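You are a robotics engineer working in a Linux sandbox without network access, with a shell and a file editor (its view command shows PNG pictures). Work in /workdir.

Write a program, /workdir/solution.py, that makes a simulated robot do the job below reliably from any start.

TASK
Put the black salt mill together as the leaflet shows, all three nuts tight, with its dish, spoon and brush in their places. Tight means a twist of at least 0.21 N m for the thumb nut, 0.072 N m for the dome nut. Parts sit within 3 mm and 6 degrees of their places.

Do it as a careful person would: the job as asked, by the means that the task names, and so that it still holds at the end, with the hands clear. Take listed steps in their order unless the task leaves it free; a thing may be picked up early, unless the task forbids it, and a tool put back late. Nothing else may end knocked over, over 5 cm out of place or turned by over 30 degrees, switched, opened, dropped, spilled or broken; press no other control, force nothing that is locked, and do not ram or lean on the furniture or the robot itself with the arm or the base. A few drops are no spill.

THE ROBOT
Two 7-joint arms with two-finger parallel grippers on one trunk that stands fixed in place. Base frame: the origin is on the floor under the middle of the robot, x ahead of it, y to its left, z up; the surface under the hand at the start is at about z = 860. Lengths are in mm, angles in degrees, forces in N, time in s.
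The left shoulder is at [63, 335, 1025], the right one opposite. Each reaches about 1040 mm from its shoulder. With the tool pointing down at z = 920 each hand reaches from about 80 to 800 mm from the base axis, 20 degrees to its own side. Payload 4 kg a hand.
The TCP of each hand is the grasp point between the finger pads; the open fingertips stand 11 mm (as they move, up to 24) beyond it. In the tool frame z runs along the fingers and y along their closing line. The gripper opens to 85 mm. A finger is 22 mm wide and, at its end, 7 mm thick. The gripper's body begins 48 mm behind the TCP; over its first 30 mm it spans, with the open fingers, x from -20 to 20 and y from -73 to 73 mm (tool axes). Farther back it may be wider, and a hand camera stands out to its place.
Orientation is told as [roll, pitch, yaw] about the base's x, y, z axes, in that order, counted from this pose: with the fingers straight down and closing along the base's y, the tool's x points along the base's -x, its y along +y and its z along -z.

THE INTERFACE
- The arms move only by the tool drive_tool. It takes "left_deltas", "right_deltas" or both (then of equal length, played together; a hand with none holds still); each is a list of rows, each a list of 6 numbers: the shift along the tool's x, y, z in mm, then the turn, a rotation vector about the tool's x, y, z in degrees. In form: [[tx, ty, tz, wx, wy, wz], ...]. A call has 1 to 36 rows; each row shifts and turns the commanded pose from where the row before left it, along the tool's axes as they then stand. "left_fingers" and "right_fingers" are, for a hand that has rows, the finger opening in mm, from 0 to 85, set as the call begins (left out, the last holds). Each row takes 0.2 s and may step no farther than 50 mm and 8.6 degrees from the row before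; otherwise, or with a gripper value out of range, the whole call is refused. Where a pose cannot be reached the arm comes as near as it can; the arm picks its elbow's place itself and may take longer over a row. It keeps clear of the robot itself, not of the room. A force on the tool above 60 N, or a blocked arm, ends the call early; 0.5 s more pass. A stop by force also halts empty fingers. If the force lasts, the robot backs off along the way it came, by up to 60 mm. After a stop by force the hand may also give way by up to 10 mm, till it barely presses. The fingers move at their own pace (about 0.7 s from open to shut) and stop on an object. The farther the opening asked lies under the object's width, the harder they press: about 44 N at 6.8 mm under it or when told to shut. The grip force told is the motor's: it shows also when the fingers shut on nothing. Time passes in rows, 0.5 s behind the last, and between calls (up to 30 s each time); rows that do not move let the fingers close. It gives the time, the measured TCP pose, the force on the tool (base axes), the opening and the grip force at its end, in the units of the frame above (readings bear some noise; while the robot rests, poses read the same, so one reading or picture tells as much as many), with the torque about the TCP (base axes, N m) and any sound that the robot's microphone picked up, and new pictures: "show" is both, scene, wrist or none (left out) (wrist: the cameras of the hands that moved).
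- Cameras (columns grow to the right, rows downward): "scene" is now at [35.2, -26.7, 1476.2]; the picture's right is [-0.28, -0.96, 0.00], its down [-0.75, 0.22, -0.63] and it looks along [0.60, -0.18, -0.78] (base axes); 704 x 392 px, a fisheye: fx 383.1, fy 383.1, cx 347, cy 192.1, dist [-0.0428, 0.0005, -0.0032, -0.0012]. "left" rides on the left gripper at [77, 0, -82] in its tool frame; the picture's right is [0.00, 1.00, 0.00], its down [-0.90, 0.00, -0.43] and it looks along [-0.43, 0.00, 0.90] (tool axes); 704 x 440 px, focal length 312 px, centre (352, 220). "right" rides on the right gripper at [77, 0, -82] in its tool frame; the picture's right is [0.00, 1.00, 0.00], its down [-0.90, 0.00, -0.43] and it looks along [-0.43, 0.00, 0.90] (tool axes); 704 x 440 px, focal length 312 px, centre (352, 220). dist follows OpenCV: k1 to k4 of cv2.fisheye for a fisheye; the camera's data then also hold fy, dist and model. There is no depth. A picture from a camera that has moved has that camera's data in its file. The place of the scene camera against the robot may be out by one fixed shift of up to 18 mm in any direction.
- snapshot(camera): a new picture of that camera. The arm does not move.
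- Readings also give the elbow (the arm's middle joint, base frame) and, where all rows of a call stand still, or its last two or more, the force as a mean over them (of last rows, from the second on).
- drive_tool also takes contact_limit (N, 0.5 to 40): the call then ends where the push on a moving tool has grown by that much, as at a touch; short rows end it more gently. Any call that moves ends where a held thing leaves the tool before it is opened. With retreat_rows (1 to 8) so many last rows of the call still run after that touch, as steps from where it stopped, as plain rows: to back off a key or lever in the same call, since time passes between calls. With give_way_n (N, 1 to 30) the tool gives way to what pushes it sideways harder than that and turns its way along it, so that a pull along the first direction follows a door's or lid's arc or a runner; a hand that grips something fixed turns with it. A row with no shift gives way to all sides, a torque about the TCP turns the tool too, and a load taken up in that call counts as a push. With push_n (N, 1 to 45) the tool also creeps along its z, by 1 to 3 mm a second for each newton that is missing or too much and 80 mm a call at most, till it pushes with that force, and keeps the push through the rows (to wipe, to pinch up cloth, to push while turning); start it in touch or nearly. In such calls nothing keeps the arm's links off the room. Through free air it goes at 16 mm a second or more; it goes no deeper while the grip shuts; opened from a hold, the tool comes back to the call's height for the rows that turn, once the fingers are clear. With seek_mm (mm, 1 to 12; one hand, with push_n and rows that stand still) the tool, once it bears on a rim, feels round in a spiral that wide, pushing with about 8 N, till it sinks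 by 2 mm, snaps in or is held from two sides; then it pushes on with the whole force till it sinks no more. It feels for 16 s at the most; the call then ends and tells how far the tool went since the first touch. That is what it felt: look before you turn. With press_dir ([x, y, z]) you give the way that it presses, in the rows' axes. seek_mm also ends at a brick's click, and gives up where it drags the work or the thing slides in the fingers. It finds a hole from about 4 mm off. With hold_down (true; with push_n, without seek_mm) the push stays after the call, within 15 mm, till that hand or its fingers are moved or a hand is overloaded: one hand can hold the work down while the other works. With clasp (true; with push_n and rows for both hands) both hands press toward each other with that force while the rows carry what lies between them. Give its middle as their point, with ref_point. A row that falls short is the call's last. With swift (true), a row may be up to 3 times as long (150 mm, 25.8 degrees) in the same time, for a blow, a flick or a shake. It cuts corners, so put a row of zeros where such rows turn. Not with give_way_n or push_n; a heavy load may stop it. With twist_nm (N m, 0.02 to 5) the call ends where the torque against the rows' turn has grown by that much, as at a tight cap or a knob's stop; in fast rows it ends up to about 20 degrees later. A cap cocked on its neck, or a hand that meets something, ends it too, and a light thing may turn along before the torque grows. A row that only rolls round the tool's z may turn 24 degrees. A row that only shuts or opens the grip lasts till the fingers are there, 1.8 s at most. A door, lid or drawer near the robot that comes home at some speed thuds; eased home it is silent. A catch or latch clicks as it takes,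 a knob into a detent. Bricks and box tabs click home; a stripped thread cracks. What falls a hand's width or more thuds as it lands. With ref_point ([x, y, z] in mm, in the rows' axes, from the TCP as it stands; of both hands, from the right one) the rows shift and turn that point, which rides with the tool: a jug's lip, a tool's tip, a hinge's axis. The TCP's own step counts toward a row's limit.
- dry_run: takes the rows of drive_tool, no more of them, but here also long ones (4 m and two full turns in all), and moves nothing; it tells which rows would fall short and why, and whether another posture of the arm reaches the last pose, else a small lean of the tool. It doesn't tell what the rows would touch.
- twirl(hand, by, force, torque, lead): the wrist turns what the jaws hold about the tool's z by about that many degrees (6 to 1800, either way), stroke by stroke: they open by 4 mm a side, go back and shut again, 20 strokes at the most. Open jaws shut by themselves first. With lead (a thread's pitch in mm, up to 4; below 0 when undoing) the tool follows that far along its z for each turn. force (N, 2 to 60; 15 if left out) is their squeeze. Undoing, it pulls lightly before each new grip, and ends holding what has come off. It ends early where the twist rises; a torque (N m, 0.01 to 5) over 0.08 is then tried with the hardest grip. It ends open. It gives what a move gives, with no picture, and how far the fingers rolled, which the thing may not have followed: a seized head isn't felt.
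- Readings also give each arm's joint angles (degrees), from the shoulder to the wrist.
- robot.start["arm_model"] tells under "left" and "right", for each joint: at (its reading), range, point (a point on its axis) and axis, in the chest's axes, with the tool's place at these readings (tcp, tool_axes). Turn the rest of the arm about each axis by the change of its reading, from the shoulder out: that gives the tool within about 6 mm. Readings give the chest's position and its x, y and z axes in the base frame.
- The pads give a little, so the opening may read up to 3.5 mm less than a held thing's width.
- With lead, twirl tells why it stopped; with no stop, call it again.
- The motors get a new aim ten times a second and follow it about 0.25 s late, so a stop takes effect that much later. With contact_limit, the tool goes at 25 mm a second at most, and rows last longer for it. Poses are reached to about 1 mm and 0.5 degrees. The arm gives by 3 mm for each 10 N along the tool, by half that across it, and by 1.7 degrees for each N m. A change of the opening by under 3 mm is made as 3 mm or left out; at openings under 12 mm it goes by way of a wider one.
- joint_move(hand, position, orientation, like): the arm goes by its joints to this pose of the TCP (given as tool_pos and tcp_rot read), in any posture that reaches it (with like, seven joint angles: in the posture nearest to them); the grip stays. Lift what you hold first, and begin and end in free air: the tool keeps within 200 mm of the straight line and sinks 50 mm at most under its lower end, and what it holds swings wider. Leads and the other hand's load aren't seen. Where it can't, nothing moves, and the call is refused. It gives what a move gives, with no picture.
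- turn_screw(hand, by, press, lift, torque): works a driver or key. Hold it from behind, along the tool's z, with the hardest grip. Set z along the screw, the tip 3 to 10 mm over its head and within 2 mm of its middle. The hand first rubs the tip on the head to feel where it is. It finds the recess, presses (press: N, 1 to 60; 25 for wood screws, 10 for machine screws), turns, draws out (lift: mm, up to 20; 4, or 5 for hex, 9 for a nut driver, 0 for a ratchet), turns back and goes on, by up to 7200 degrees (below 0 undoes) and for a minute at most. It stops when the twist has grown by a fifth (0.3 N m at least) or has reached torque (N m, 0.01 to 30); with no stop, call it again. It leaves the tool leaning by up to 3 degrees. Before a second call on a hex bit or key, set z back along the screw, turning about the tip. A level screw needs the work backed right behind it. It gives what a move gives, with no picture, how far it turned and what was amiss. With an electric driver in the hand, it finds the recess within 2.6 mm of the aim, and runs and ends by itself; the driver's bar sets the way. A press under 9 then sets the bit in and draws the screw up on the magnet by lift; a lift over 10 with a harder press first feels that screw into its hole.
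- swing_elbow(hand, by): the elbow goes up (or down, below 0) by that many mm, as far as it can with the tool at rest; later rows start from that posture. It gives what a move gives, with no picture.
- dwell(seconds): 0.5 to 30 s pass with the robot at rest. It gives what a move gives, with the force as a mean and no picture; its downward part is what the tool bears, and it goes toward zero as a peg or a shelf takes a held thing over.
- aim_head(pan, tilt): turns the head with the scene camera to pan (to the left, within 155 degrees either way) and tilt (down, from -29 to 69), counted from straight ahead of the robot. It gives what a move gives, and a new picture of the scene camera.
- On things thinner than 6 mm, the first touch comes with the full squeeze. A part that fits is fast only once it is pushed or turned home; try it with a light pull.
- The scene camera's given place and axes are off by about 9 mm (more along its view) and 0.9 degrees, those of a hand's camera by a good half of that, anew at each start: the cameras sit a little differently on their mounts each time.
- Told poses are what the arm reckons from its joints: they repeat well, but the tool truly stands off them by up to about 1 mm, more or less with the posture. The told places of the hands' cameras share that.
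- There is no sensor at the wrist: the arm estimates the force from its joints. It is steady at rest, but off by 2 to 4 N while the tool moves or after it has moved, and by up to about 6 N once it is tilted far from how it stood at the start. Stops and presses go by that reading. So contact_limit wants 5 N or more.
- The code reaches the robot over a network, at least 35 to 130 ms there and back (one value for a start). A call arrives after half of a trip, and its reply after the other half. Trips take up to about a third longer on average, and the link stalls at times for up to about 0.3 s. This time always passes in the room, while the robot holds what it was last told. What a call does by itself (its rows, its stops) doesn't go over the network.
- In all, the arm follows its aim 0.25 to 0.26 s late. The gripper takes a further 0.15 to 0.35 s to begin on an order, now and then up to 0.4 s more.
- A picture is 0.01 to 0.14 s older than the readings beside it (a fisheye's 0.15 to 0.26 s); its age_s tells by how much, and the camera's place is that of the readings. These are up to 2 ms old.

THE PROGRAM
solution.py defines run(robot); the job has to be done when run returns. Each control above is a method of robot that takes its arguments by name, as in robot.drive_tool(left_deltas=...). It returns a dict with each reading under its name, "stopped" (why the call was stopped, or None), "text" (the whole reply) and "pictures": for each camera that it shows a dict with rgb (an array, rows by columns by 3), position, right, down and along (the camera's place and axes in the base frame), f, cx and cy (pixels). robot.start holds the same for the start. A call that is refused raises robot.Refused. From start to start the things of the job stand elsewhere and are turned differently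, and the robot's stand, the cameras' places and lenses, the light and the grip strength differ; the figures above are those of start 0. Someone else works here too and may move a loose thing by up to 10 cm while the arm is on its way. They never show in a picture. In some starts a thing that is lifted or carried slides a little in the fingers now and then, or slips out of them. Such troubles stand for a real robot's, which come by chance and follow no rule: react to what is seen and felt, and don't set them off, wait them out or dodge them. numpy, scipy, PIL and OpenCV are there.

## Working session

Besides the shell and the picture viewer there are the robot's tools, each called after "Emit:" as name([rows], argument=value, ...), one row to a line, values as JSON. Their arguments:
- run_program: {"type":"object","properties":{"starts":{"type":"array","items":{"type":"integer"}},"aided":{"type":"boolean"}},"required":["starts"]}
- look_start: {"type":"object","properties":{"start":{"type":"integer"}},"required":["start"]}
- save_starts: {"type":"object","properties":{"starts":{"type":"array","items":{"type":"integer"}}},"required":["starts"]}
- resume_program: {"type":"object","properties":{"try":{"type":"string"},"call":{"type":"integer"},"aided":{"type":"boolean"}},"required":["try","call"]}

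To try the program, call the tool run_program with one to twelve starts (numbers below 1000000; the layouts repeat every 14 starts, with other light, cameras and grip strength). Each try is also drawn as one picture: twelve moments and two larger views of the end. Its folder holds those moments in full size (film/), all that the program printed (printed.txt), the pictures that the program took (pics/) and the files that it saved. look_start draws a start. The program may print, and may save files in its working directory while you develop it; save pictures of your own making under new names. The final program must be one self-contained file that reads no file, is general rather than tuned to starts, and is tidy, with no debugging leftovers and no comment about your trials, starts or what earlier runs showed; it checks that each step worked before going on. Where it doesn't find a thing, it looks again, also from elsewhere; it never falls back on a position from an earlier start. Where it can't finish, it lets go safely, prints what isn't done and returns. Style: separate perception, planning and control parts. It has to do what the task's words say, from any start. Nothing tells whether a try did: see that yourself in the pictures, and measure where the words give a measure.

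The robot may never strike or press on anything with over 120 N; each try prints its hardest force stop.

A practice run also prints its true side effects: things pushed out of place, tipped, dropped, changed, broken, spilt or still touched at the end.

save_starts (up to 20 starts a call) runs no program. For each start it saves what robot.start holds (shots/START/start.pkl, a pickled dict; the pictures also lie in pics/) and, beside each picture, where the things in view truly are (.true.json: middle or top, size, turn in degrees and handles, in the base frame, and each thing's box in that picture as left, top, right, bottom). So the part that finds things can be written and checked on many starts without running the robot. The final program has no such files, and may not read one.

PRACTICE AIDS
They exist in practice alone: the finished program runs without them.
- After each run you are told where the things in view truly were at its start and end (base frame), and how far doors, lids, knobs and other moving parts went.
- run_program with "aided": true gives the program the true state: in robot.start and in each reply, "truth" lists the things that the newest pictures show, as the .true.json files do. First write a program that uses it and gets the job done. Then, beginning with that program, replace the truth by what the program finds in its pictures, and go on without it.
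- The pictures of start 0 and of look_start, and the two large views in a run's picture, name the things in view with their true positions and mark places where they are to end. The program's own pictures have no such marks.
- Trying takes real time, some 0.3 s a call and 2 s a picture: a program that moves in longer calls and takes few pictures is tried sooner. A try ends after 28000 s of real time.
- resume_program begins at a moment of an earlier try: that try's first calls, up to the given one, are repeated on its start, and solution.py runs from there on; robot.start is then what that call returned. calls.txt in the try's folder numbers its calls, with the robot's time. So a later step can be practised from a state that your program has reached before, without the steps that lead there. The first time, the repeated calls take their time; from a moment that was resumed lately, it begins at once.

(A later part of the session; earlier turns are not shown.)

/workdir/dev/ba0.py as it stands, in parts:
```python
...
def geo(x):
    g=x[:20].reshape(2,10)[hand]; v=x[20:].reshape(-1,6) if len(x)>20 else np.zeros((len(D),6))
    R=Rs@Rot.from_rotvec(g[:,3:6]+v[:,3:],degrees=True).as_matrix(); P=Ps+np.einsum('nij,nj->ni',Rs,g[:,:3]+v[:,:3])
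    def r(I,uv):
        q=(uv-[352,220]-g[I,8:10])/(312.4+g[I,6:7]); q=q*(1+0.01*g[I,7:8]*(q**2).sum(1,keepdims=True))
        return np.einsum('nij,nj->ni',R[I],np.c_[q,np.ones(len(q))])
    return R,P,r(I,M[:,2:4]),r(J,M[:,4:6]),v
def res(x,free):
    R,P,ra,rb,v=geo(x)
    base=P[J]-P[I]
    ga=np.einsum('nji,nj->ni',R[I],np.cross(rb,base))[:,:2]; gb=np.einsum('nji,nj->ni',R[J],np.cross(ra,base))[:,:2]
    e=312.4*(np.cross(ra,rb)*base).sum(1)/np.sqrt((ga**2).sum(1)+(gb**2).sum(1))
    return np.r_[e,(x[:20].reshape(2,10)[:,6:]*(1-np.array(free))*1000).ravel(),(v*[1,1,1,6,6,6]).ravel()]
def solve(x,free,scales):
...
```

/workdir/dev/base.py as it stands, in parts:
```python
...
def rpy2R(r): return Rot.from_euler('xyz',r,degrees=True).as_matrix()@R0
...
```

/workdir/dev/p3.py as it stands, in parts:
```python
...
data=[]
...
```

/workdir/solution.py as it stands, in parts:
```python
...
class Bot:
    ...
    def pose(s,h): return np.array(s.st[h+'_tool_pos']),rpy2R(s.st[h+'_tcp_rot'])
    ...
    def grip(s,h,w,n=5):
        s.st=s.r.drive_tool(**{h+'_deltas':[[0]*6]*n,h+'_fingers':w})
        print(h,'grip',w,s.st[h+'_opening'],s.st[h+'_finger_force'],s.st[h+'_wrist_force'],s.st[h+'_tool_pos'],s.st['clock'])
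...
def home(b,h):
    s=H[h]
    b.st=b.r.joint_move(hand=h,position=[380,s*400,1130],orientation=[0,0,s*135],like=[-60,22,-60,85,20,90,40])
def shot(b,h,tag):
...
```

View /workdir/dev/m.png

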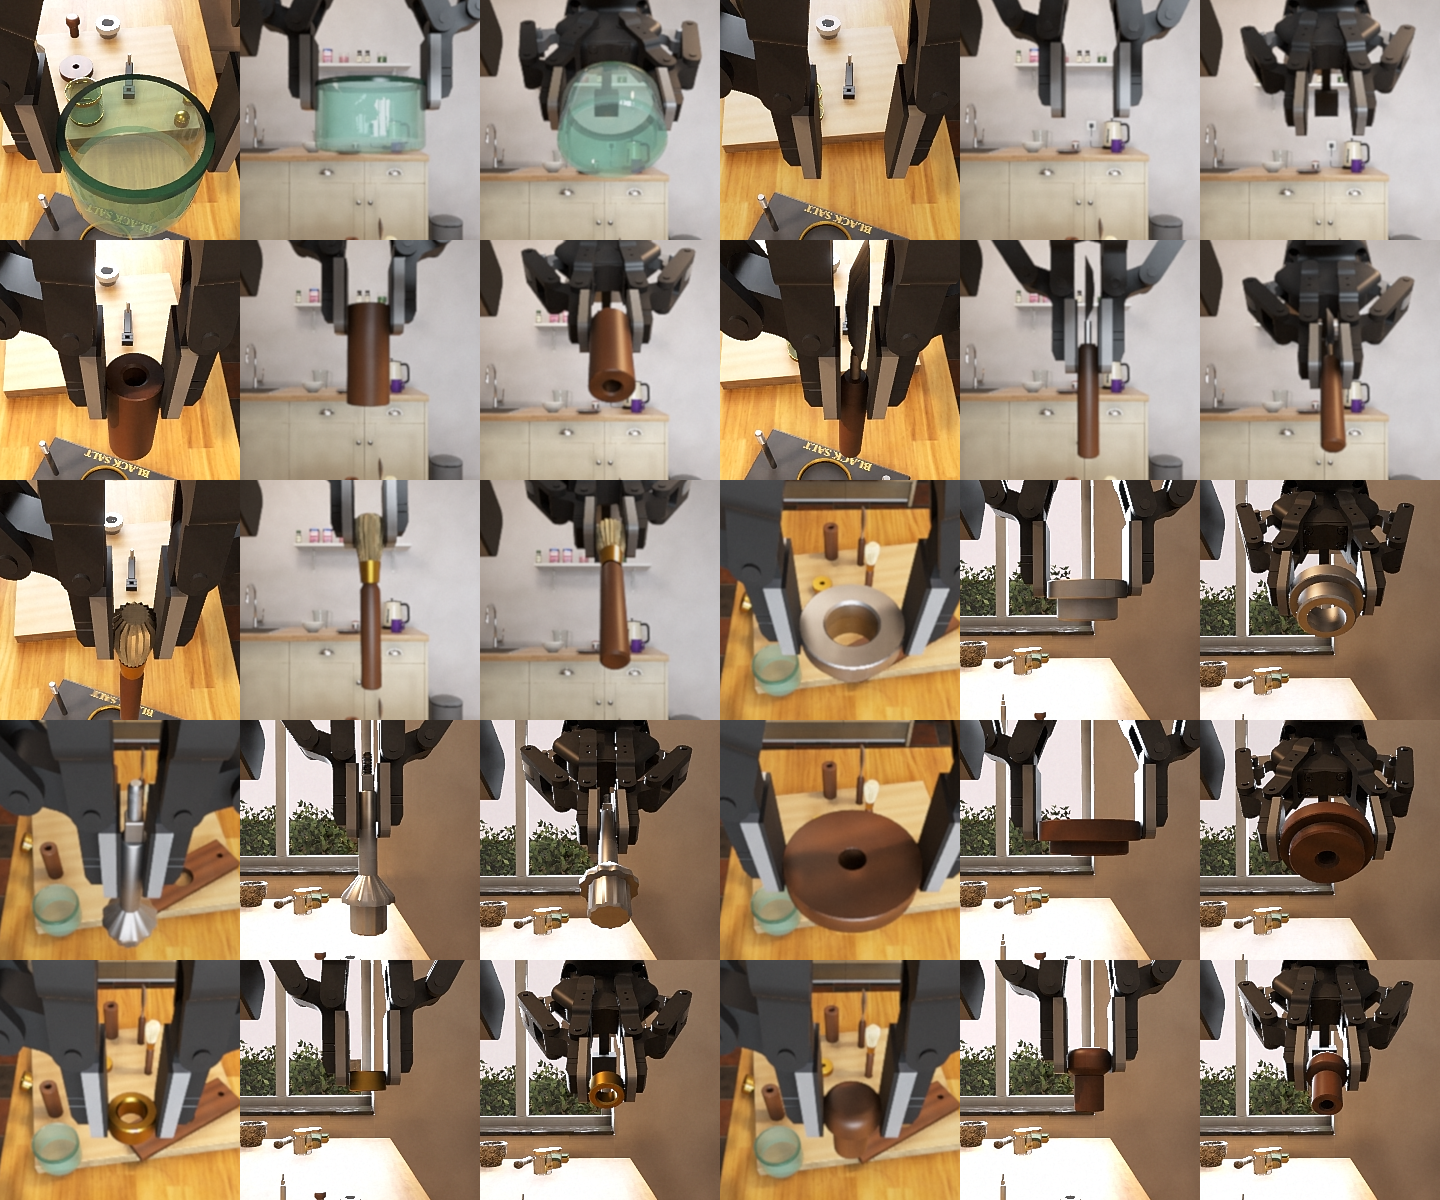

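```bash
cd /workdir
mkdir -p src; cat > src/00_head.py <<'E'
"""Puts the black salt mill together as its leaflet shows.

The file has five parts: geometry and shapes, perception, planning, control,
and the job that ties them together. Lengths are in mm, angles in degrees.
"""

import itertools
from dataclasses import dataclass, field
from functools import cached_property, lru_cache

import cv2
import numpy as np
from scipy import ndimage
from scipy.spatial import cKDTree
from scipy.spatial.transform import Rotation

E
cat > src/10_geometry.py <<'E'
# =============================================================================
# Geometry
# =============================================================================

X, Y, Z = np.eye(3)
SIDE = {"left": 1, "right": -1}


def sin(angle):
    return np.sin(np.radians(angle))


def cos(angle):
    return np.cos(np.radians(angle))


def norm(vectors):
    return np.linalg.norm(vectors, axis=-1)


def unit(vectors):
    vectors = np.asarray(vectors, float)
    return vectors / np.maximum(norm(vectors), 1e-9)[..., None]


def dot(a, b):
    return (a * b).sum(-1)


def wrap(angle, period=360.0):
    return (angle + period / 2) % period - period / 2


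def heading(vector):
    return np.degrees(np.arctan2(vector[1], vector[0]))


def level(angle):
    """The horizontal unit vector with this heading."""
    return np.array([cos(angle), sin(angle), 0.0])


def angle_between(a, b):
    return np.degrees(np.arccos(np.clip(dot(unit(a), unit(b)), -1, 1)))


def turn(rotation_vector):
    return cv2.Rodrigues(np.radians(np.asarray(rotation_vector, float)))[0]


def turn_vector(matrix):
    return Rotation.from_matrix(matrix).as_rotvec(degrees=True)


def swing(a, b):
    """The smallest rotation that takes direction a to direction b."""
    axis = np.cross(a, b)
    if norm(axis) < 1e-9:
        axis = np.cross(a, X if abs(a[0]) < 0.9 else Y)
    return turn(unit(axis) * angle_between(a, b))


def grid(*axes):
    return np.stack(np.meshgrid(*axes, indexing="ij"), -1).reshape(-1, len(axes)).astype(float)


class Pose:
    """A rigid placement: rotation R, then shift p."""

    def __init__(self, p=(0, 0, 0), R=None):
        self.p = np.array(p, float)
        self.R = np.eye(3) if R is None else R

    def __matmul__(self, other):
        return Pose(self.R @ other.p + self.p, self.R @ other.R)

    def __call__(self, points):
        return np.asarray(points) @ self.R.T + self.p

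    def local(self, points):
        return (np.asarray(points) - self.p) @ self.R

    def inverse(self):
        return Pose(-self.p @ self.R, self.R.T)

    def shifted(self, shift):
        return Pose(self.p + shift, self.R)

    def turned(self, R, about):
        return Pose(R @ (self.p - about) + about, R @ self.R)

    @property
    def x(self):
        return self.R[:, 0]

    @property
    def y(self):
        return self.R[:, 1]

    @property
    def z(self):
        return self.R[:, 2]


E
cat > src/20_solids.py <<'E'
# =============================================================================
# Shapes
# =============================================================================
# A solid gives its edges as rows of (point, tangent, normal, other normal,
# sharp) and its skin as rows of (point, normal, material).

WALNUT, BLACK, BRASS, STEEL, GLASS, BRISTLE, BOARD, TABLE = range(8)


def spread(length, step):
    """Evenly spaced fractions of a length, about one step apart."""
    count = max(1, round(length / step))
    return (np.arange(count) + 0.5) / count


class Lathe:
    """A solid of revolution. The (radius, height) outline runs counter-clockwise."""

    FACET = 10.0
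    SHARP = 40.0

    def __init__(self, material, outline, at=(0, 0)):
        self.material = material
        self.outline = np.array(outline, float)
        self.at = np.array([*at, 0.0])
        self.sides = np.roll(self.outline, -1, 0) - self.outline
        self.normals = unit(self.sides[:, ::-1] * [1, -1])

    @staticmethod
    def _spin(pair, angles):
        return np.c_[pair[0] * cos(angles), pair[0] * sin(angles), np.full(len(angles), pair[1])]

    def edges(self, step):
        rows = []
        facets = np.arange(0, 360, self.FACET)
        for corner, side, normal, before in zip(self.outline, self.sides, self.normals,
                                                np.roll(self.normals, 1, 0)):
            if corner[0] > 0:
                a = 360 * spread(2 * np.pi * corner[0], step)
                sharp = np.full(len(a), angle_between(normal, before) > self.SHARP)
                rows.append(np.c_[self._spin(corner, a) + self.at, self._spin((1, 0), a + 90),
                                  self._spin(before, a), self._spin(normal, a), sharp])
            if side[1] and corner[0] + side[0] / 2 > 0:
                for part in spread(norm(side), step):
                    rows.append(np.c_[self._spin(corner + part * side, facets) + self.at,
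                                      self._spin(unit(side), facets),
                                      self._spin(normal, facets - self.FACET / 2),
                                      self._spin(normal, facets + self.FACET / 2), 0 * facets])
        return np.vstack(rows)

    def skin(self, step):
        rows = []
        for corner, side, normal in zip(self.outline, self.sides, self.normals):
            for point in corner + spread(norm(side), step)[:, None] * side:
                if point[0] > 0:
                    a = 360 * spread(2 * np.pi * point[0], step)
                    rows.append(np.c_[self._spin(point, a) + self.at, self._spin(normal, a),
                                      np.full(len(a), self.material)])
        return np.vstack(rows)

    def contains(self, points):
        radius, height = norm(points[:, :2] - self.at[:2]), points[:, 2]
        inside = np.zeros(len(points), bool)
        for (r, z), (dr, dz) in zip(self.outline, self.sides):
            if dz:
                inside ^= ((z > height) != (z + dz > height)) & (radius < r + (height - z) * dr / dz)
        return inside


def tube(material, outer, inner, bottom, top, at=(0, 0)):
    return Lathe(material, [(inner, bottom), (outer, bottom), (outer, top), (inner, top)], at)


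class Block:
    """A box along the axes; each hole is a solid cut out of it from face to face."""

    def __init__(self, material, low, high, holes=()):
        self.material = material
        self.middle = (np.array(high) + low) / 2
        self.half = (np.array(high) - low) / 2
        self.holes = holes

    def edges(self, step):
        rows = []
        for (a, b, c), s, t in itertools.product(((X, Y, Z), (Y, Z, X), (Z, X, Y)), (-1, 1), (-1, 1)):
            along = 2 * spread(2 * self.half @ a, step)[:, None] - 1
            points = self.middle + self.half * (along * a + s * b + t * c)
            rows.append(np.c_[points, np.tile([*a, *(s * b), *(t * c), 1], (len(points), 1))])
        for hole in self.holes:
            rims = hole.edges(step)
            rims = rims[np.abs(rims[:, 5]) < 0.5]
            rims[:, [6, 7, 9, 10]] *= -1
            rows.append(rims)
        return np.vstack(rows)

    def skin(self, step):
        rows = []
        for axis, sign in itertools.product(range(3), (-1, 1)):
            spans = [[sign] if k == axis else 2 * spread(2 * self.half[k], step) - 1 for k in range(3)]
            points = self.middle + self.half * grid(*spans)
            normal = sign * np.eye(3)[axis]
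            points = points[self.contains(points - 0.1 * normal)]
            rows.append(np.c_[points, np.tile([*normal, self.material], (len(points), 1))])
        return np.vstack(rows)

    def contains(self, points):
        inside = (np.abs(points - self.middle) < self.half).all(1)
        for hole in self.holes:
            inside &= ~hole.contains(points)
        return inside


class Shape:
    """The solids of one thing, in its own frame: z up from the middle of its foot."""

    def __init__(self, *solids, step=2.0):
        self.solids = solids
        self.step = step

    def _uncovered(self, rows_of, outward):
        rows = np.vstack([rows_of(solid) for solid in self.solids])
        probes = rows[:, :3] + 0.3 * outward(rows)
        return rows[~np.any([solid.contains(probes) for solid in self.solids], 0)]

    @cached_property
    def edges(self):
        return self._uncovered(lambda s: s.edges(self.step), lambda r: unit(r[:, 6:9] + r[:, 9:12]))

    @cached_property
    def skin(self):
        return self._uncovered(lambda s: s.skin(1.5 * self.step), lambda r: r[:, 3:6])

    @cached_property
    def cloud(self):
        return np.vstack([self.skin[:, :3], self.edges[self.edges[:, 12] > 0, :3]])

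    @cached_property
    def low(self):
        return self.edges[:, :3].min(0)

    @cached_property
    def high(self):
        return self.edges[:, :3].max(0)

    @cached_property
    def middle(self):
        return (self.low + self.high) / 2

    @cached_property
    def radius(self):
        return norm(self.cloud - self.middle).max()

    @cached_property
    def _voxels(self):
        cell = self.step / 3
        counts = np.ceil((self.high - self.low) / cell).astype(int)
        centres = self.low + cell * (grid(*map(np.arange, counts)) + 0.5)
        filled = np.zeros(len(centres), bool)
        for solid in self.solids:
            if solid.material != GLASS:
                filled |= solid.contains(centres)
        return cell, np.pad(filled.reshape(counts), 1)

    def hides(self, points, eye):
        """Which points the opaque solids hide from the eye (all in the shape's frame)."""
        cell, filled = self._voxels
        rays = unit(eye - points)
        enter, leave = box_span(points - self.middle, rays, (self.high - self.low) / 2)
        enter, leave = np.maximum(enter, 1.0), np.minimum(leave, norm(eye - points))
        hidden = enter < leave
        if hidden.any():
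            length = (leave - enter)[hidden]
            depth = enter[hidden, None] + length[:, None] * spread(length.max(), self.step)
            cells = (points[hidden, None] + depth[..., None] * rays[hidden, None] - self.low) / cell + 1
            hidden[hidden] = filled[tuple(cells.astype(int).T)].any(0)
        return hidden

    def outline(self, eye):
        """The edges that show from the eye, and which of them border on the background."""
        edges = self.edges
        sight = eye - edges[:, :3]
        first, second = dot(edges[:, 6:9], sight) > 0, dot(edges[:, 9:12], sight) > 0
        shown = (first != second) | (first & (edges[:, 12] > 0))
        edges, rim = edges[shown], (first != second)[shown]
        lifted = edges[:, :3] + 0.4 * self.step * unit(edges[:, 6:9] + edges[:, 9:12])
        free = ~self.hides(lifted, eye)
        return edges[free], rim[free]

    def face(self, eye):
        """The skin that shows from the eye."""
        skin = self.skin[dot(self.skin[:, 3:6], unit(eye - self.skin[:, :3])) > 0.3]
        return skin[~self.hides(skin[:, :3] + 0.4 * self.step * skin[:, 3:6], eye)]


def box_span(origins, rays, half):
    """How far along each ray it enters and leaves a box about the origin."""
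    rays = np.where(np.abs(rays) < 1e-9, 1e-9, rays)
    a, b = (-half - origins) / rays, (half - origins) / rays
    return np.minimum(a, b).max(-1), np.maximum(a, b).min(-1)


E
cat > src/30_camera.py <<'E'
# =============================================================================
# Perception: pictures and the cameras' true mounts
# =============================================================================

CAMERA_MOUNT = Pose((77, 0, -82), turn(-25.47 * Y) @ turn(90 * Z))


@dataclass
class Lens:
    """How a hand's camera differs from what the robot tells of it."""

    offset: Pose = field(default_factory=Pose)
    zoom: float = 1.0


class View:
    """One picture of a hand's camera."""

    def __init__(self, picture, hand, opening, lens):
        self.rgb = np.ascontiguousarray(picture["rgb"])
        self.hand, self.opening, self.lens = hand, opening, lens
        axes = np.c_[picture["right"], picture["down"], picture["along"]]
        self.told = Pose(picture["position"], Rotation.from_matrix(axes).as_matrix())
        self.tool = self.told @ CAMERA_MOUNT.inverse()
        self.told_focal = picture["f"]
        self.centre = np.array([picture["cx"], picture["cy"]]) - 0.5
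        self.size = np.array(self.rgb.shape[1::-1])
        self.correct()

    def correct(self, sag=Pose()):
        self.pose = self.told @ self.lens.offset @ sag
        self.focal = self.told_focal * self.lens.zoom

    def project(self, points):
        local = self.pose.local(points)
        return self.centre + self.focal * local[..., :2] / np.maximum(local[..., 2:], 1.0)

    def rays(self, pixels):
        flat = (pixels - self.centre) / self.focal
        return np.c_[flat, np.ones(len(flat))] @ self.pose.R.T

    def frames(self, pixels, border=2):
        return ((pixels > border) & (pixels < self.size - 1 - border)).all(-1)

    def shows(self, points):
        """Which points lie in the picture and beside the hand's own fingers."""
        pixels = self.project(points)
        return self.frames(pixels) & (sample(self.beside_hand, pixels) > 0)

    @cached_property
    def beside_hand(self):
        mask = np.full(self.rgb.shape[:2], 255, np.uint8)
        for corners in gripper(self.opening).finger_corners(margin=3.0):
            pixels = np.clip(self.project(self.tool(corners)), -3000, 3000)
            cv2.fillConvexPoly(mask, cv2.convexHull(pixels.astype(np.int32)), 0)
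        return mask

    @cached_property
    def lab(self):
        """Lightness and two colour axes, the colours stressed so that shadows count for less."""
        lab = cv2.cvtColor(self.rgb.astype(np.float32) / 255, cv2.COLOR_RGB2Lab)
        return cv2.GaussianBlur(lab, (0, 0), 0.6) * np.float32([1, 1.5, 1.5])


def sample(image, pixels):
    """The image's values at pixels of any array shape, interpolated."""
    flat = np.asarray(pixels, np.float32).reshape(-1, 2)
    width = min(max(len(flat), 1), 4096)
    padded = np.zeros((max(-(-len(flat) // width), 1) * width, 2), np.float32)
    padded[:len(flat)] = flat
    values = cv2.remap(image, padded.reshape(-1, width, 2), None, cv2.INTER_LINEAR,
                       borderMode=cv2.BORDER_REPLICATE)
    return values.reshape(len(padded), -1)[:len(flat)].reshape(np.shape(pixels)[:-1] + image.shape[2:])


def match_features(views):
    """Rows of (view, other view, pixel, other pixel) for spots that two views share."""
    sift = cv2.SIFT_create(1500, contrastThreshold=0.012, enable_precise_upscale=True)
    found = []
    for view in views:
        mask = cv2.erode(view.beside_hand, np.ones((45, 45), np.uint8))
        spots, looks = sift.detectAndCompute(cv2.cvtColor(view.rgb, cv2.COLOR_RGB2GRAY), mask)
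        looks = np.sqrt(looks / looks.sum(1, keepdims=True)) if len(spots) > 2 else None
        found.append((np.array([spot.pt for spot in spots]), looks))
    rows = []
    for i, j in itertools.combinations(range(len(views)), 2):
        baseline = views[j].pose.p - views[i].pose.p
        if not 40 < norm(baseline) < 380 or found[i][1] is None or found[j][1] is None:
            continue
        distance = 1 - found[i][1] @ found[j][1].T
        best, nearest = distance.argmin(1), np.partition(distance, 1, axis=1)
        good = (nearest[:, 0] < 0.6 * nearest[:, 1]) & (distance.argmin(0)[best] == np.arange(len(best)))
        here, there = found[i][0][good], found[j][0][best[good]]
        planes = unit(np.cross(views[i].rays(here), baseline))
        good = np.abs(dot(planes, unit(views[j].rays(there)))) < 0.1
        rows.append(np.c_[np.tile([i, j], (good.sum(), 1)), here[good], there[good]])
    return np.vstack(rows)


def calibrate(views, matches):
    """Finds each camera's true mount and each view's sag, so that matched rays meet.

    Returns the median miss in pixels.
    """
    first, second = matches[:, :2].T.astype(int)
    side = np.array([list(SIDE).index(view.hand) for view in views])
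    told_R = np.array([view.told.R for view in views])
    told_p = np.array([view.told.p for view in views])
    focal, centre = views[0].told_focal, views[0].centre
    leeway = np.r_[np.tile([20, 20, 20, 3, 3, 3, 0.002], 2), np.tile([0.7] * 3 + [0.1] * 3, len(views))]

    def misses(x):
        mounts, sags = x[:14].reshape(2, 7)[side], x[14:].reshape(-1, 6)
        R = told_R @ Rotation.from_rotvec(mounts[:, 3:6] + sags[:, 3:], degrees=True).as_matrix()
        p = told_p + np.einsum("nij,nj->ni", told_R, mounts[:, :3] + sags[:, :3])
        a, b = (np.einsum("nij,nj->ni", R[k], np.c_[pixels - centre, focal * (1 + mounts[k, 6])])
                for k, pixels in ((first, matches[:, 2:4]), (second, matches[:, 4:6])))
        baseline = p[second] - p[first]
        slopes = [np.einsum("nji,nj->ni", R[k], np.cross(ray, baseline))[:, :2]
                  for k, ray in ((first, b), (second, a))]
        return dot(np.cross(a, b), baseline) / norm(np.hstack(slopes))

    x = np.zeros(len(leeway))
    for scale, count in [(s, 14) for s in (10, 5, 2, 1, 0.6)] + [(0.4, len(x))] * 3:
        miss = misses(x)
        slope = np.array([(misses(x + 1e-5 * e) - miss) / 1e-5 for e in np.eye(len(x))[:count]])
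        weighted, stiffness = slope / (1 + (miss / scale) ** 2), leeway[:count] ** -2
        x[:count] -= np.linalg.solve(weighted @ slope.T + np.diag(stiffness),
                                     weighted @ miss + stiffness * x[:count])
    for view, mount, sag in zip(views, x[:14].reshape(2, 7)[side], x[14:].reshape(-1, 6)):
        view.lens.offset, view.lens.zoom = Pose(mount[:3], turn(mount[3:6])), 1 + mount[6]
        view.correct(Pose(sag[:3], turn(sag[3:])))
    return np.median(np.abs(misses(x)))


def triangulate(views, matches):
    """The matched spots whose rays meet cleanly, as points in the room."""
    points = []
    for i, j in np.unique(matches[:, :2], axis=0).astype(int):
        rows = matches[(matches[:, 0] == i) & (matches[:, 1] == j)]
        a, b = unit(views[i].rays(rows[:, 2:4])), unit(views[j].rays(rows[:, 4:6]))
        across, baseline = np.cross(a, b), views[j].pose.p - views[i].pose.p
        depth = dot(np.cross(baseline, b), across) / np.maximum(dot(across, across), 1e-9)
        met = views[i].pose.p + depth[:, None] * a
        good = (norm(views[j].project(met) - rows[:, 4:6]) < 0.8) & (norm(across) > 0.15) & (depth > 100)
        points.append(met[good])
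    return np.vstack(points)


E
cat > src/25_gripper.py <<'E'
def fingertip(opening):
    """How far the fingertips stand beyond the TCP: the fingers swing on 57 mm links."""
    return np.sqrt(57.15 ** 2 - (opening / 2 - 5.5) ** 2) - 32.55


class Gripper:
    """The hand at one opening, as boxes in the tool's frame."""

    HALF_PAD = 11.0
    PAD_LENGTH = 38.0

    def __init__(self, opening):
        gap, tip = opening / 2, fingertip(opening)
        finger = [((-11, gap, tip - 20), (11, gap + 7.5, tip)),
                  ((-11, gap, tip - 38), (11, gap + 10, tip - 20)),
                  ((-19.5, gap + 1, tip - 53), (19.5, gap + 30, tip - 38)),
                  ((-19.5, 0.6 * gap + 1, tip - 68), (19.5, gap + 32, tip - 53)),
                  ((-20, 0.3 * gap + 3, -78), (20, 62 + 0.26 * gap, tip - 62))]
        mirrored = [((x0, -y1, z0), (x1, -y0, z1)) for (x0, y0, z0), (x1, y1, z1) in finger]
        palm = [((-20, -40, -78), (20, 40, -48))]
        rest = [((-38, -42, -145), (38, 42, -72)),
                ((-47, -47, -350), (47, 47, -140)),
                ((30, -18, -125), (108, 18, -68)),
                ((30, -48, -180), (80, 48, -135))]
        low, high = np.array(finger + mirrored + palm + rest, float).transpose(1, 0, 2)
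        self.middles, self.halves = (low + high) / 2, (high - low) / 2
        self.in_view = slice(0, len(finger + mirrored + palm))

    def corners(self, margin=0.0):
        return self.middles[:, None] + (self.halves[:, None] + margin) * grid(*[(-1, 1)] * 3)

    def finger_corners(self, margin):
        return self.corners(margin)[self.in_view]

    def hides(self, points, eye, margin=0.7):
        """Which points the fingers hide from the eye (all in the tool's frame)."""
        enter, leave = box_span(eye - self.middles[self.in_view], (points - eye)[:, None],
                                self.halves[self.in_view] + margin)
        return ((enter < leave) & (enter < 1) & (leave > 0)).any(1)


@lru_cache(maxsize=None)
def _gripper(half_millimetres):
    return Gripper(half_millimetres / 2)


def gripper(opening):
    return _gripper(round(2 * opening))


E
cat > dev/build.sh <<'E'
#!/bin/bash
# build.sh [extra files appended to solution.py]
cd /workdir; cat src/*.py > dev/sol.py; cat dev/sol.py "$@" > solution.py
E
chmod +x dev/build.sh; dev/build.sh
cat > dev/load.py <<'E'
import sys,glob,json,pickle,os,time
sys.path.insert(0,'/workdir/dev')
from sol import *
np.set_printoptions(precision=2,suppress=True,linewidth=170)
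def pic_view(f,lenses,opening=85):
    p=json.load(open(f[:-4]+'.json')); p['rgb']=cv2.imread(f)[...,::-1]
    h='left' if 'left' in os.path.basename(f) else 'right'
    v=View(p,h,opening,lenses[h]); v.name=os.path.basename(f)[:-4]; return v
def run_views(run,n=22):
    """all wrist pictures of a run, calibrated on the first n"""
    lenses={h:Lens() for h in SIDE}
    fs=[f for f in sorted(glob.glob(f'/workdir/runs/{run}/pics/*.png'),key=lambda f:int(os.path.basename(f).split('_')[0])) if '000_' not in f and 'scene' not in f]
    V=[pic_view(f,lenses) for f in fs]
    c=f'/workdir/dev/cache/{run}.pkl'; os.makedirs('/workdir/dev/cache',exist_ok=True)
    if not os.path.exists(c):
        m=match_features(V[:n]); e=calibrate(V[:n],m)
        pickle.dump(({h:(l.offset.p,l.offset.R,l.zoom) for h,l in lenses.items()},[(v.pose.p,v.pose.R) for v in V[:n]],m,e),open(c,'wb'))
    L,P,m,e=pickle.load(open(c,'rb'))
    for h in L: lenses[h].offset=Pose(*L[h][:2]); lenses[h].zoom=L[h][2]
    for v in V: v.correct(); v.__dict__.pop('beside_hand',None)
    for v,p in zip(V,P): v.pose=Pose(*p)
    return V,m,lenses,e
SURVEYS={s:f'006_start{s}' for s in (0,1,2,3,5,6,7,8,9,10,11,12)}; SURVEYS[13]='005_start13'
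def survey_views(s): return run_views(SURVEYS[s],26 if s==13 else 22)
def save(im,name='m'): cv2.imwrite(f'/workdir/dev/{name}.png',np.ascontiguousarray(im[...,::-1]) if im.ndim==3 else im)
def tile(ims,cols):
    H=max(i.shape[0] for i in ims);W=max(i.shape[1] for i in ims); out=np.zeros((-(-len(ims)//cols)*H,cols*W,3),np.uint8)
    for k,im in enumerate(ims): out[k//cols*H:k//cols*H+im.shape[0],k%cols*W:k%cols*W+im.shape[1]]=im
    return out
E
cd dev; cat > t1.py <<'E'
from load import *
ims=[]
for s in SURVEYS:
    t=time.time(); V,m,L,e=survey_views(s); P=triangulate(V,m); z=P[np.abs(P[:,2]-860)<4,2]
    print(s,len(m),round(e,3),[(l.offset.p,turn_vector(l.offset.R),round(l.zoom,4)) for l in L.values()],round(np.median(z),2),round(time.time()-t,1))
    for h in SIDE:
        vs=[v for v in V if v.hand==h]; v=vs[0]; v.correct()
        im=np.mean([q.rgb for q in vs],0).astype(np.uint8)
        r=[]
        for sg in (-1,1):
            ys=sg*46+np.arange(-8,8,.125); zs=np.arange(3,17,.125)
            g=grid([11],ys,zs).reshape(len(ys),len(zs),3).transpose(1,0,2)
            c=sample(im,v.project(v.tool(g))).copy(); c[64,::3]=(0,255,0); c[::3,64-sg*27]=(0,255,0); r.append(c)
        ims.append(np.hstack(r))
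save(tile(ims,5))
E
python3 t1.py
```

```text
0 4731 0.278 [(array([ 4.46, -6.11,  1.15]), array([-0.02, -0.13, -0.22]), np.float64(1.0006)), (array([ 0.82, -1.68, -4.56]), array([-0.1 , -0.01,  0.14]), np.float64(0.9993))] 859.95 3.0
1 4611 0.283 [(array([-3.53, -0.93,  2.61]), array([ 0.02, -0.59,  0.22]), np.float64(1.0)), (array([ 4.27, -3.96,  5.47]), array([ 0.17, -0.35,  0.21]), np.float64(0.9998))] 859.94 3.0
2 6399 0.217 [(array([-4.25, -0.7 ,  1.84]), array([ 0.23, -0.34,  0.42]), np.float64(1.0006)), (array([ -1.55,  -3.54, -10.07]), array([ 0.2 , -0.12, -0.34]), np.float64(0.9994))] 859.47 3.1
3 5020 0.266 [(array([ 4.77,  1.12, -1.21]), array([0.07, 0.1 , 0.23]), np.float64(0.9996)), (array([-0.77, -0.19,  1.58]), array([ 0.07, -0.02, -0.61]), np.float64(1.0009))] 859.64 3.0
5 7009 0.209 [(array([-1.28, -2.22, -9.42]), array([0.37, 0.02, 0.36]), np.float64(0.9996)), (array([-4.19,  3.54,  2.04]), array([ 0.47, -0.33,  0.69]), np.float64(0.9997))] 860.86 3.1
6 5382 0.273 [(array([-0.96,  0.48, -1.24]), array([-0.23, -0.23,  0.11]), np.float64(1.0005)), (array([-2.88, -0.33, -4.9 ]), array([ 0.12, -0.38, -0.08]), np.float64(0.9991))] 860.46 2.8
7 6710 0.222 [(array([ 0.38, -0.6 , -3.67]), array([-0.42,  0.52,  0.14]), np.float64(0.9993)), (array([-2.38,  8.76,  6.78]), array([0.1 , 0.59, 0.18]), np.float64(1.0002))] 860.17 3.0
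8 6715 0.217 [(array([-5.05, -3.12, -0.07]), array([-0.14,  0.26, -0.57]), np.float64(1.0002)), (array([-5.67, -2.53, -6.68]), array([-0.29, -0.08,  0.43]), np.float64(0.9992))] 860.07 3.1
9 6582 0.224 [(array([ 5.46,  0.21, -2.69]), array([0.16, 0.14, 0.24]), np.float64(0.9997)), (array([ 4.98, -2.04, -1.27]), array([-0.36,  0.  , -0.05]), np.float64(0.9993))] 860.87 3.1
10 6453 0.215 [(array([ -2.15,  -4.31, -10.67]), array([ 0.52, -0.61, -0.18]), np.float64(1.0003)), (array([-1.47,  1.49, -6.18]), array([0.41, 0.23, 0.21]), np.float64(0.9992))] 860.55 2.9
11 7241 0.206 [(array([-1.02,  4.97, -2.57]), array([-0.11,  0.01, -0.5 ]), np.float64(1.0001)), (array([-1.13,  2.02, -1.29]), array([-0.12,  0.1 ,  0.19]), np.float64(0.9999))] 860.34 3.1
12 5296 0.282 [(array([4.37, 0.64, 8.58]), array([-0.36, -0.24, -0.13]), np.float64(0.9997)), (array([-3.63, -4.32, -6.36]), array([ 0.39,  0.11, -0.09]), np.float64(0.9997))] 860.11 2.9
13 9011 0.204 [(array([ 1.34,  4.52, -6.15]), array([ 0.54, -0.64, -0.47]), np.float64(1.0005)), (array([ 0.61, -1.17,  3.64]), array([ 0.17, -0.33,  0.32]), np.float64(1.0002))] 860.33 3.8
```

View /workdir/dev/m.png

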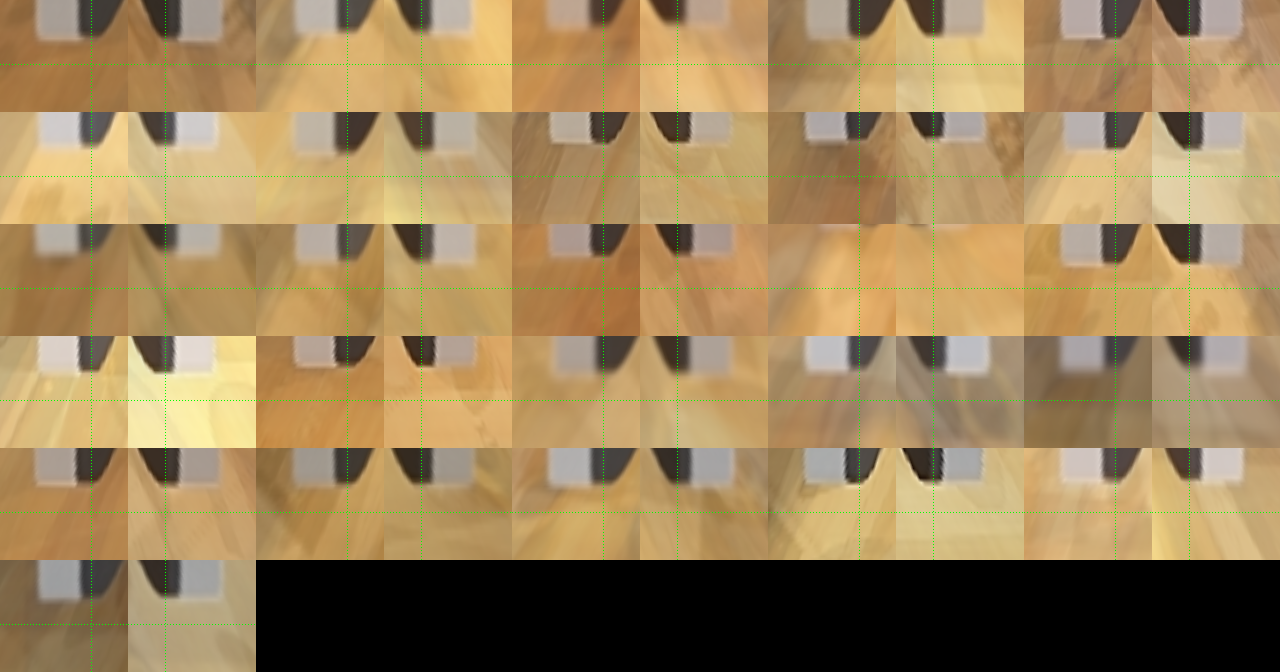

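```bash
cd /workdir/dev; cat > t2.py <<'E'
from load import *
ims=[]
for s,k in ((7,11),(7,0)):
    V,m,L,e=survey_views(s)
    v=V[k]; im=v.rgb.copy()
    for c in gripper(85).finger_corners(0):
        cv2.polylines(im,[cv2.convexHull(v.project(v.tool(c)).astype(np.int32))],True,(0,255,0),1)
    ims.append(im[220:])
for v in V[9:]:
    sag=(v.told@v.lens.offset).inverse()@v.pose; print(v.name,sag.p,turn_vector(sag.R),((m[:,0]==V.index(v))|(m[:,1]==V.index(v))).sum())
V,m,L,e=run_views('007_start9')
N={v.name:v for v in V}
for a,b,w in (('257_right','258_left',54),('279_right','280_left',20),('279_right','279_right',20),('092_left','092_left',58)):
    v=N[b]; im=v.rgb.copy()
    for c in (gripper(w).corners(0) if a!=b else gripper(w).finger_corners(0)):
        cv2.polylines(im,[cv2.convexHull(v.project(N[a].tool(c)).round().astype(np.int32))],True,(0,255,0),1)
    ims.append(im[::-1,::-1][:260])
save(tile(ims,2))
E
python3 t2.py
```

```text
029_left [0.19 0.19 0.17] [-0.02 -0.01  0.01] 636
031_left [-0.02  0.13  0.18] [-0.04 -0.   -0.01] 474
035_right [ 0.18 -0.1  -0.08] [0.   0.03 0.  ] 474
038_right [ 0.08 -0.07 -0.36] [ 0.02 -0.01  0.01] 683
040_right [-0.09 -0.43 -0.31] [ 0.01  0.   -0.02] 752
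043_right [-0.13  0.16  0.17] [-0.01 -0.02 -0.  ] 964
046_right [-0.    0.02  0.12] [0.   0.02 0.01] 1038
048_right [ 0.35  0.02 -0.18] [0.   0.02 0.02] 708
051_right [-0.11 -0.24  0.11] [ 0.02 -0.01 -0.01] 387
053_right [-0.26  0.13  0.41] [-0.01  0.01  0.01] 565
055_right [0.03 0.29 0.09] [-0.03  0.01  0.01] 823
058_right [-0.03  0.25 -0.03] [-0.03 -0.03 -0.01] 552
061_right [-0.02  0.01  0.07] [ 0.01 -0.01 -0.02] 404
```

View /workdir/dev/m.png

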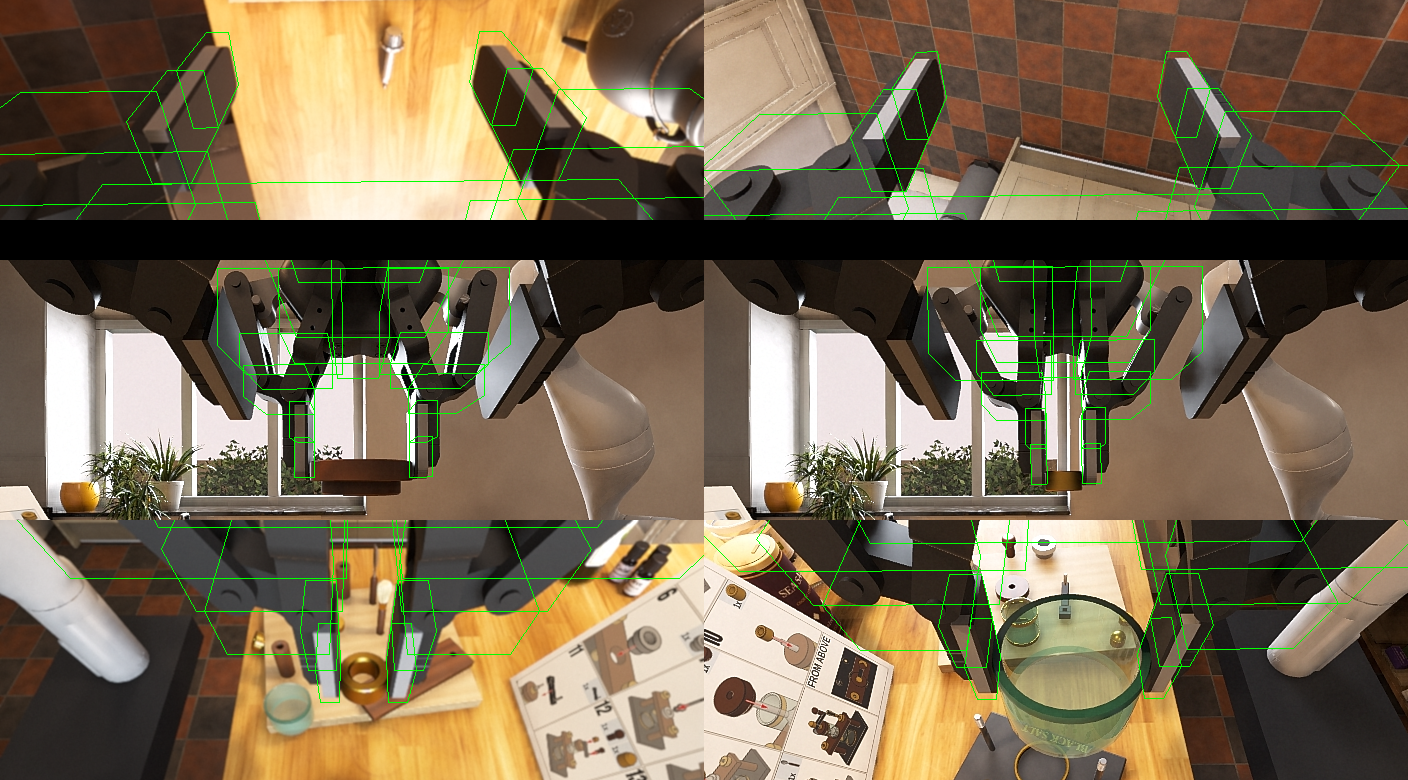

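```bash
cd /workdir/dev; python3 - <<'E'
import pickle,numpy as np
from base import *
np.set_printoptions(precision=2,suppress=True,linewidth=150)
for s in (0,1,2,3,5,6,7,8,9,10,11,12):
  D=pickle.load(open(f'../runs/006_start{s}/data.pkl','rb'))
  o=[]
  for h in ('left','right'):
    A=[];b=[]
    for d in D:
        if d['hand']!=h: continue
        Rt=rpy2R(d['st'][h+'_tcp_rot']); e=d['pic']['position']-np.array(d['st'][h+'_tool_pos'])
        A.append(np.c_[Rt,np.eye(3)]); b.append(e)
    A=np.vstack(A); b=np.concatenate(b); x=np.linalg.lstsq(A,b,rcond=None)[0]; o+=[x,round((A@x-b).std(),2)]
  print(s,*o)
E
python3 ba0.py ../runs/006_start7/data.pkl | tail -22
```

```text
0 [ 76.8   -0.02 -81.33  -0.01   0.65   0.02] 0.11 [ 76.85   0.1  -81.21   0.83  -0.43   0.72] 0.12
1 [ 76.95  -0.09 -81.13  -0.02  -0.63   0.2 ] 0.15 [ 77.    -0.03 -81.72  -0.88   0.27   0.19] 0.17
2 [ 77.09   0.01 -81.62  -0.59  -0.05  -0.32] 0.13 [ 77.     0.01 -82.08   0.5    0.87  -0.08] 0.13
3 [ 76.86   0.02 -81.14  -0.62   0.33   0.28] 0.13 [ 76.92  -0.06 -81.29   0.7    0.47   0.51] 0.17
5 [ 76.93  -0.01 -81.37   0.23  -0.62  -0.01] 0.14 [ 76.89   0.06 -81.19  -1.25   0.05   0.88] 0.14
6 [ 76.92   0.02 -81.31   0.09  -0.87   0.1 ] 0.16 [ 76.85  -0.06 -81.2   -1.41   0.17   0.96] 0.14
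7 [ 76.83  -0.01 -81.26   0.69   0.44   0.01] 0.13 [ 79.47  -0.13 -80.08  -0.05  -1.42   0.89] 0.15
8 [ 76.95   0.09 -81.51  -0.23   0.86  -0.16] 0.16 [ 76.96  -0.01 -81.51   1.35  -0.26   0.65] 0.15
9 [ 76.89  -0.02 -81.35   0.35  -0.45   0.07] 0.15 [ 76.85  -0.02 -81.73  -0.85  -0.34   0.31] 0.16
10 [ 76.8    0.04 -81.37   0.63   0.66   0.06] 0.17 [ 76.95  -0.04 -81.57   0.52  -1.22   0.51] 0.14
11 [ 76.82  -0.03 -81.5   -0.02   0.71  -0.1 ] 0.14 [ 77.    -0.08 -81.59   1.03  -0.29   0.42] 0.12
12 [ 76.95   0.14 -81.31   0.22   0.72   0.07] 0.14 [ 76.9   -0.02 -81.55   0.85  -0.66   0.39] 0.18
5454 1.6800947189331055
[0, 0, 0, 0] 20 0.3005107372107365
[[ 0.604 -0.737 -3.538 -0.517  0.532  0.097  0.     0.    -0.    -0.   ]
 [-1.539  9.703  6.413  0.115  0.574  0.184  0.     0.    -0.    -0.   ]]
table 1452 [860.362   0.073  -0.007] 860.6325762384188
[0, 0, 0, 0] 152 0.23179520360951844
[[ 0.71  -0.495 -3.645 -0.477  0.555  0.137  0.     0.    -0.    -0.   ]
 [-2.014  8.992  6.774  0.051  0.608  0.164  0.    -0.    -0.    -0.   ]]
table 1569 [859.993  -0.027   0.03 ] 859.9430779455747
[0.197 0.224 0.243 0.024 0.024 0.021]
[1, 0, 0, 0] 152 0.23259558613841752
[[ 0.729 -0.438 -4.586 -0.473  0.552  0.136  0.88   0.    -0.    -0.   ]
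 [-2.029  8.809  5.398  0.011  0.612  0.163  1.352 -0.    -0.     0.   ]]
table 1574 [860.05   -0.075   0.023] 859.9338738812836
[1, 1, 1, 1] 152 0.2271666577782379
[[ 0.328 -0.525 -4.203 -0.437  0.511  0.137  0.599 -0.036 -0.676 -0.264]
 [-2.1    8.738  5.665  0.021  0.602  0.177  1.283 -0.042 -0.134 -0.058]]
table 1570 [859.909  -0.067   0.033] 859.8066751025291
[1, 1, 1, 1] 20 0.2928400643518497
[[ 0.222 -1.038 -3.885 -0.486  0.521  0.101  0.505  0.069 -0.43  -0.47 ]
 [-1.81   9.413  5.99   0.069  0.583  0.183  0.707  0.068 -0.197  0.034]]
table 1454 [860.269   0.1     0.019] 860.535237376487
```

```bash
cd /workdir; python3 - <<'E'
import re
s=open('src/30_camera.py').read()
a=s.index('CAMERA_MOUNT = '); b=s.index('    def project(self')
s=s[:a]+'''@dataclass
class Lens:
    """A hand's camera: its told mount on the tool, and how it truly differs from that."""

    mount: Pose
    offset: Pose = field(default_factory=Pose)
    zoom: float = 1.0
    reading_bias: np.ndarray = field(default_factory=lambda: np.zeros(3))


def told_pose(picture):
    axes = np.c_[picture["right"], picture["down"], picture["along"]]
    return Pose(picture["position"], Rotation.from_matrix(axes).as_matrix())


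class View:
    """One picture of a hand's camera, with the tool's pose and opening as they read."""

    def __init__(self, picture, hand, reading, opening, lens):
        self.rgb = np.ascontiguousarray(picture["rgb"])
        self.hand, self.reading, self.opening, self.lens = hand, reading, opening, lens
        self.told, self.told_focal = told_pose(picture), picture["f"]
        self.centre = np.array([picture["cx"], picture["cy"]]) - 0.5
        self.size = np.array(self.rgb.shape[1::-1])
        self.correct()

    def correct(self, sag=Pose()):
        self.pose = self.told @ self.lens.offset @ sag
        self.tool = self.pose @ (self.lens.mount @ self.lens.offset).inverse()
        self.focal = self.told_focal * self.lens.zoom

'''+s[b:]
s=s.replace('''def calibrate(views, matches):''','''def settle_mount(views):
    """Splits what one hand's views tell into the camera's mount and a fixed error of the TCP reading."""
    lens = views[0].lens
    terms = np.vstack([np.c_[view.reading.R, np.eye(3)] for view in views])
    gaps = np.concatenate([view.told.p - view.reading.p for view in views])
    place, lens.reading_bias = np.linalg.lstsq(terms, gaps, rcond=None)[0].reshape(2, 3)
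    axes = Rotation.from_matrix([view.reading.R.T @ view.told.R for view in views]).mean()
    lens.mount = Pose(place, axes.as_matrix())


def calibrate(views, matches):''')
s=s.replace('''    first, second = matches[:, :2].T.astype(int)
''','''    for hand in SIDE:
        settle_mount([view for view in views if view.hand == hand])
    first, second = matches[:, :2].T.astype(int)
''')
open('src/30_camera.py','w').write(s)
s=open('dev/load.py').read()
s=s.replace("v=View(p,h,opening,lenses[h])","v=View(p,h,told_pose(p)@NOM.inverse(),opening,lenses[h])").replace("Lens()","Lens(NOM)").replace("def pic_view","NOM=Pose((76.9,0,-81.4),turn(-25.47*Y)@turn(90*Z))\ndef pic_view")
open('dev/load.py','w').write(s)
E
dev/build.sh; cd dev; cat > t3.py <<'E'
from load import *
V,m,L,e=run_views('007_start9')
N={v.name:v for v in V}
ims=[]
S=7
for a,b,w,depth,H,hw in (('236_right','237_left',10,45,95,18),('161_left','162_right',12,62,106,12),('183_left','184_right',18,18,99,12),('214_right','215_left',42,7,20,30),('257_right','258_left',54,8,17,30),('300_right','301_left',24,12,33,30),('092_left','093_right',58,14,35,32)):
    foot=fingertip(w)-depth+H
    ys=np.arange(-hw,hw,1/S); zs=np.arange(H+4,-4,-1/S)
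    g=grid([0],ys,foot-zs).reshape(len(ys),len(zs),3).transpose(1,0,2)
    im=(255*(sample(N[b].rgb,N[b].project(N[a].tool(g)))/255.)**.7).astype(np.uint8)
    for z in range(0,H+4,5):
        for y in range(-30,31,5):
            cv2.circle(im,(round((y+hw)*S),round((H+4-z)*S)),1,(0,255,0),-1)
        if z%10==0: cv2.putText(im,str(z),(0,round((H+4-z)*S)+4),0,.4,(255,255,0))
    ims.append(im)
col=np.vstack(ims[3:6]); cols=ims[:3]+[col,ims[6]]
Hh=max(c.shape[0] for c in cols)
save(np.hstack([np.pad(c,((Hh-c.shape[0],0),(0,0),(0,0))) for c in cols]))
E
python3 t3.py
```

```text
(no output)
```

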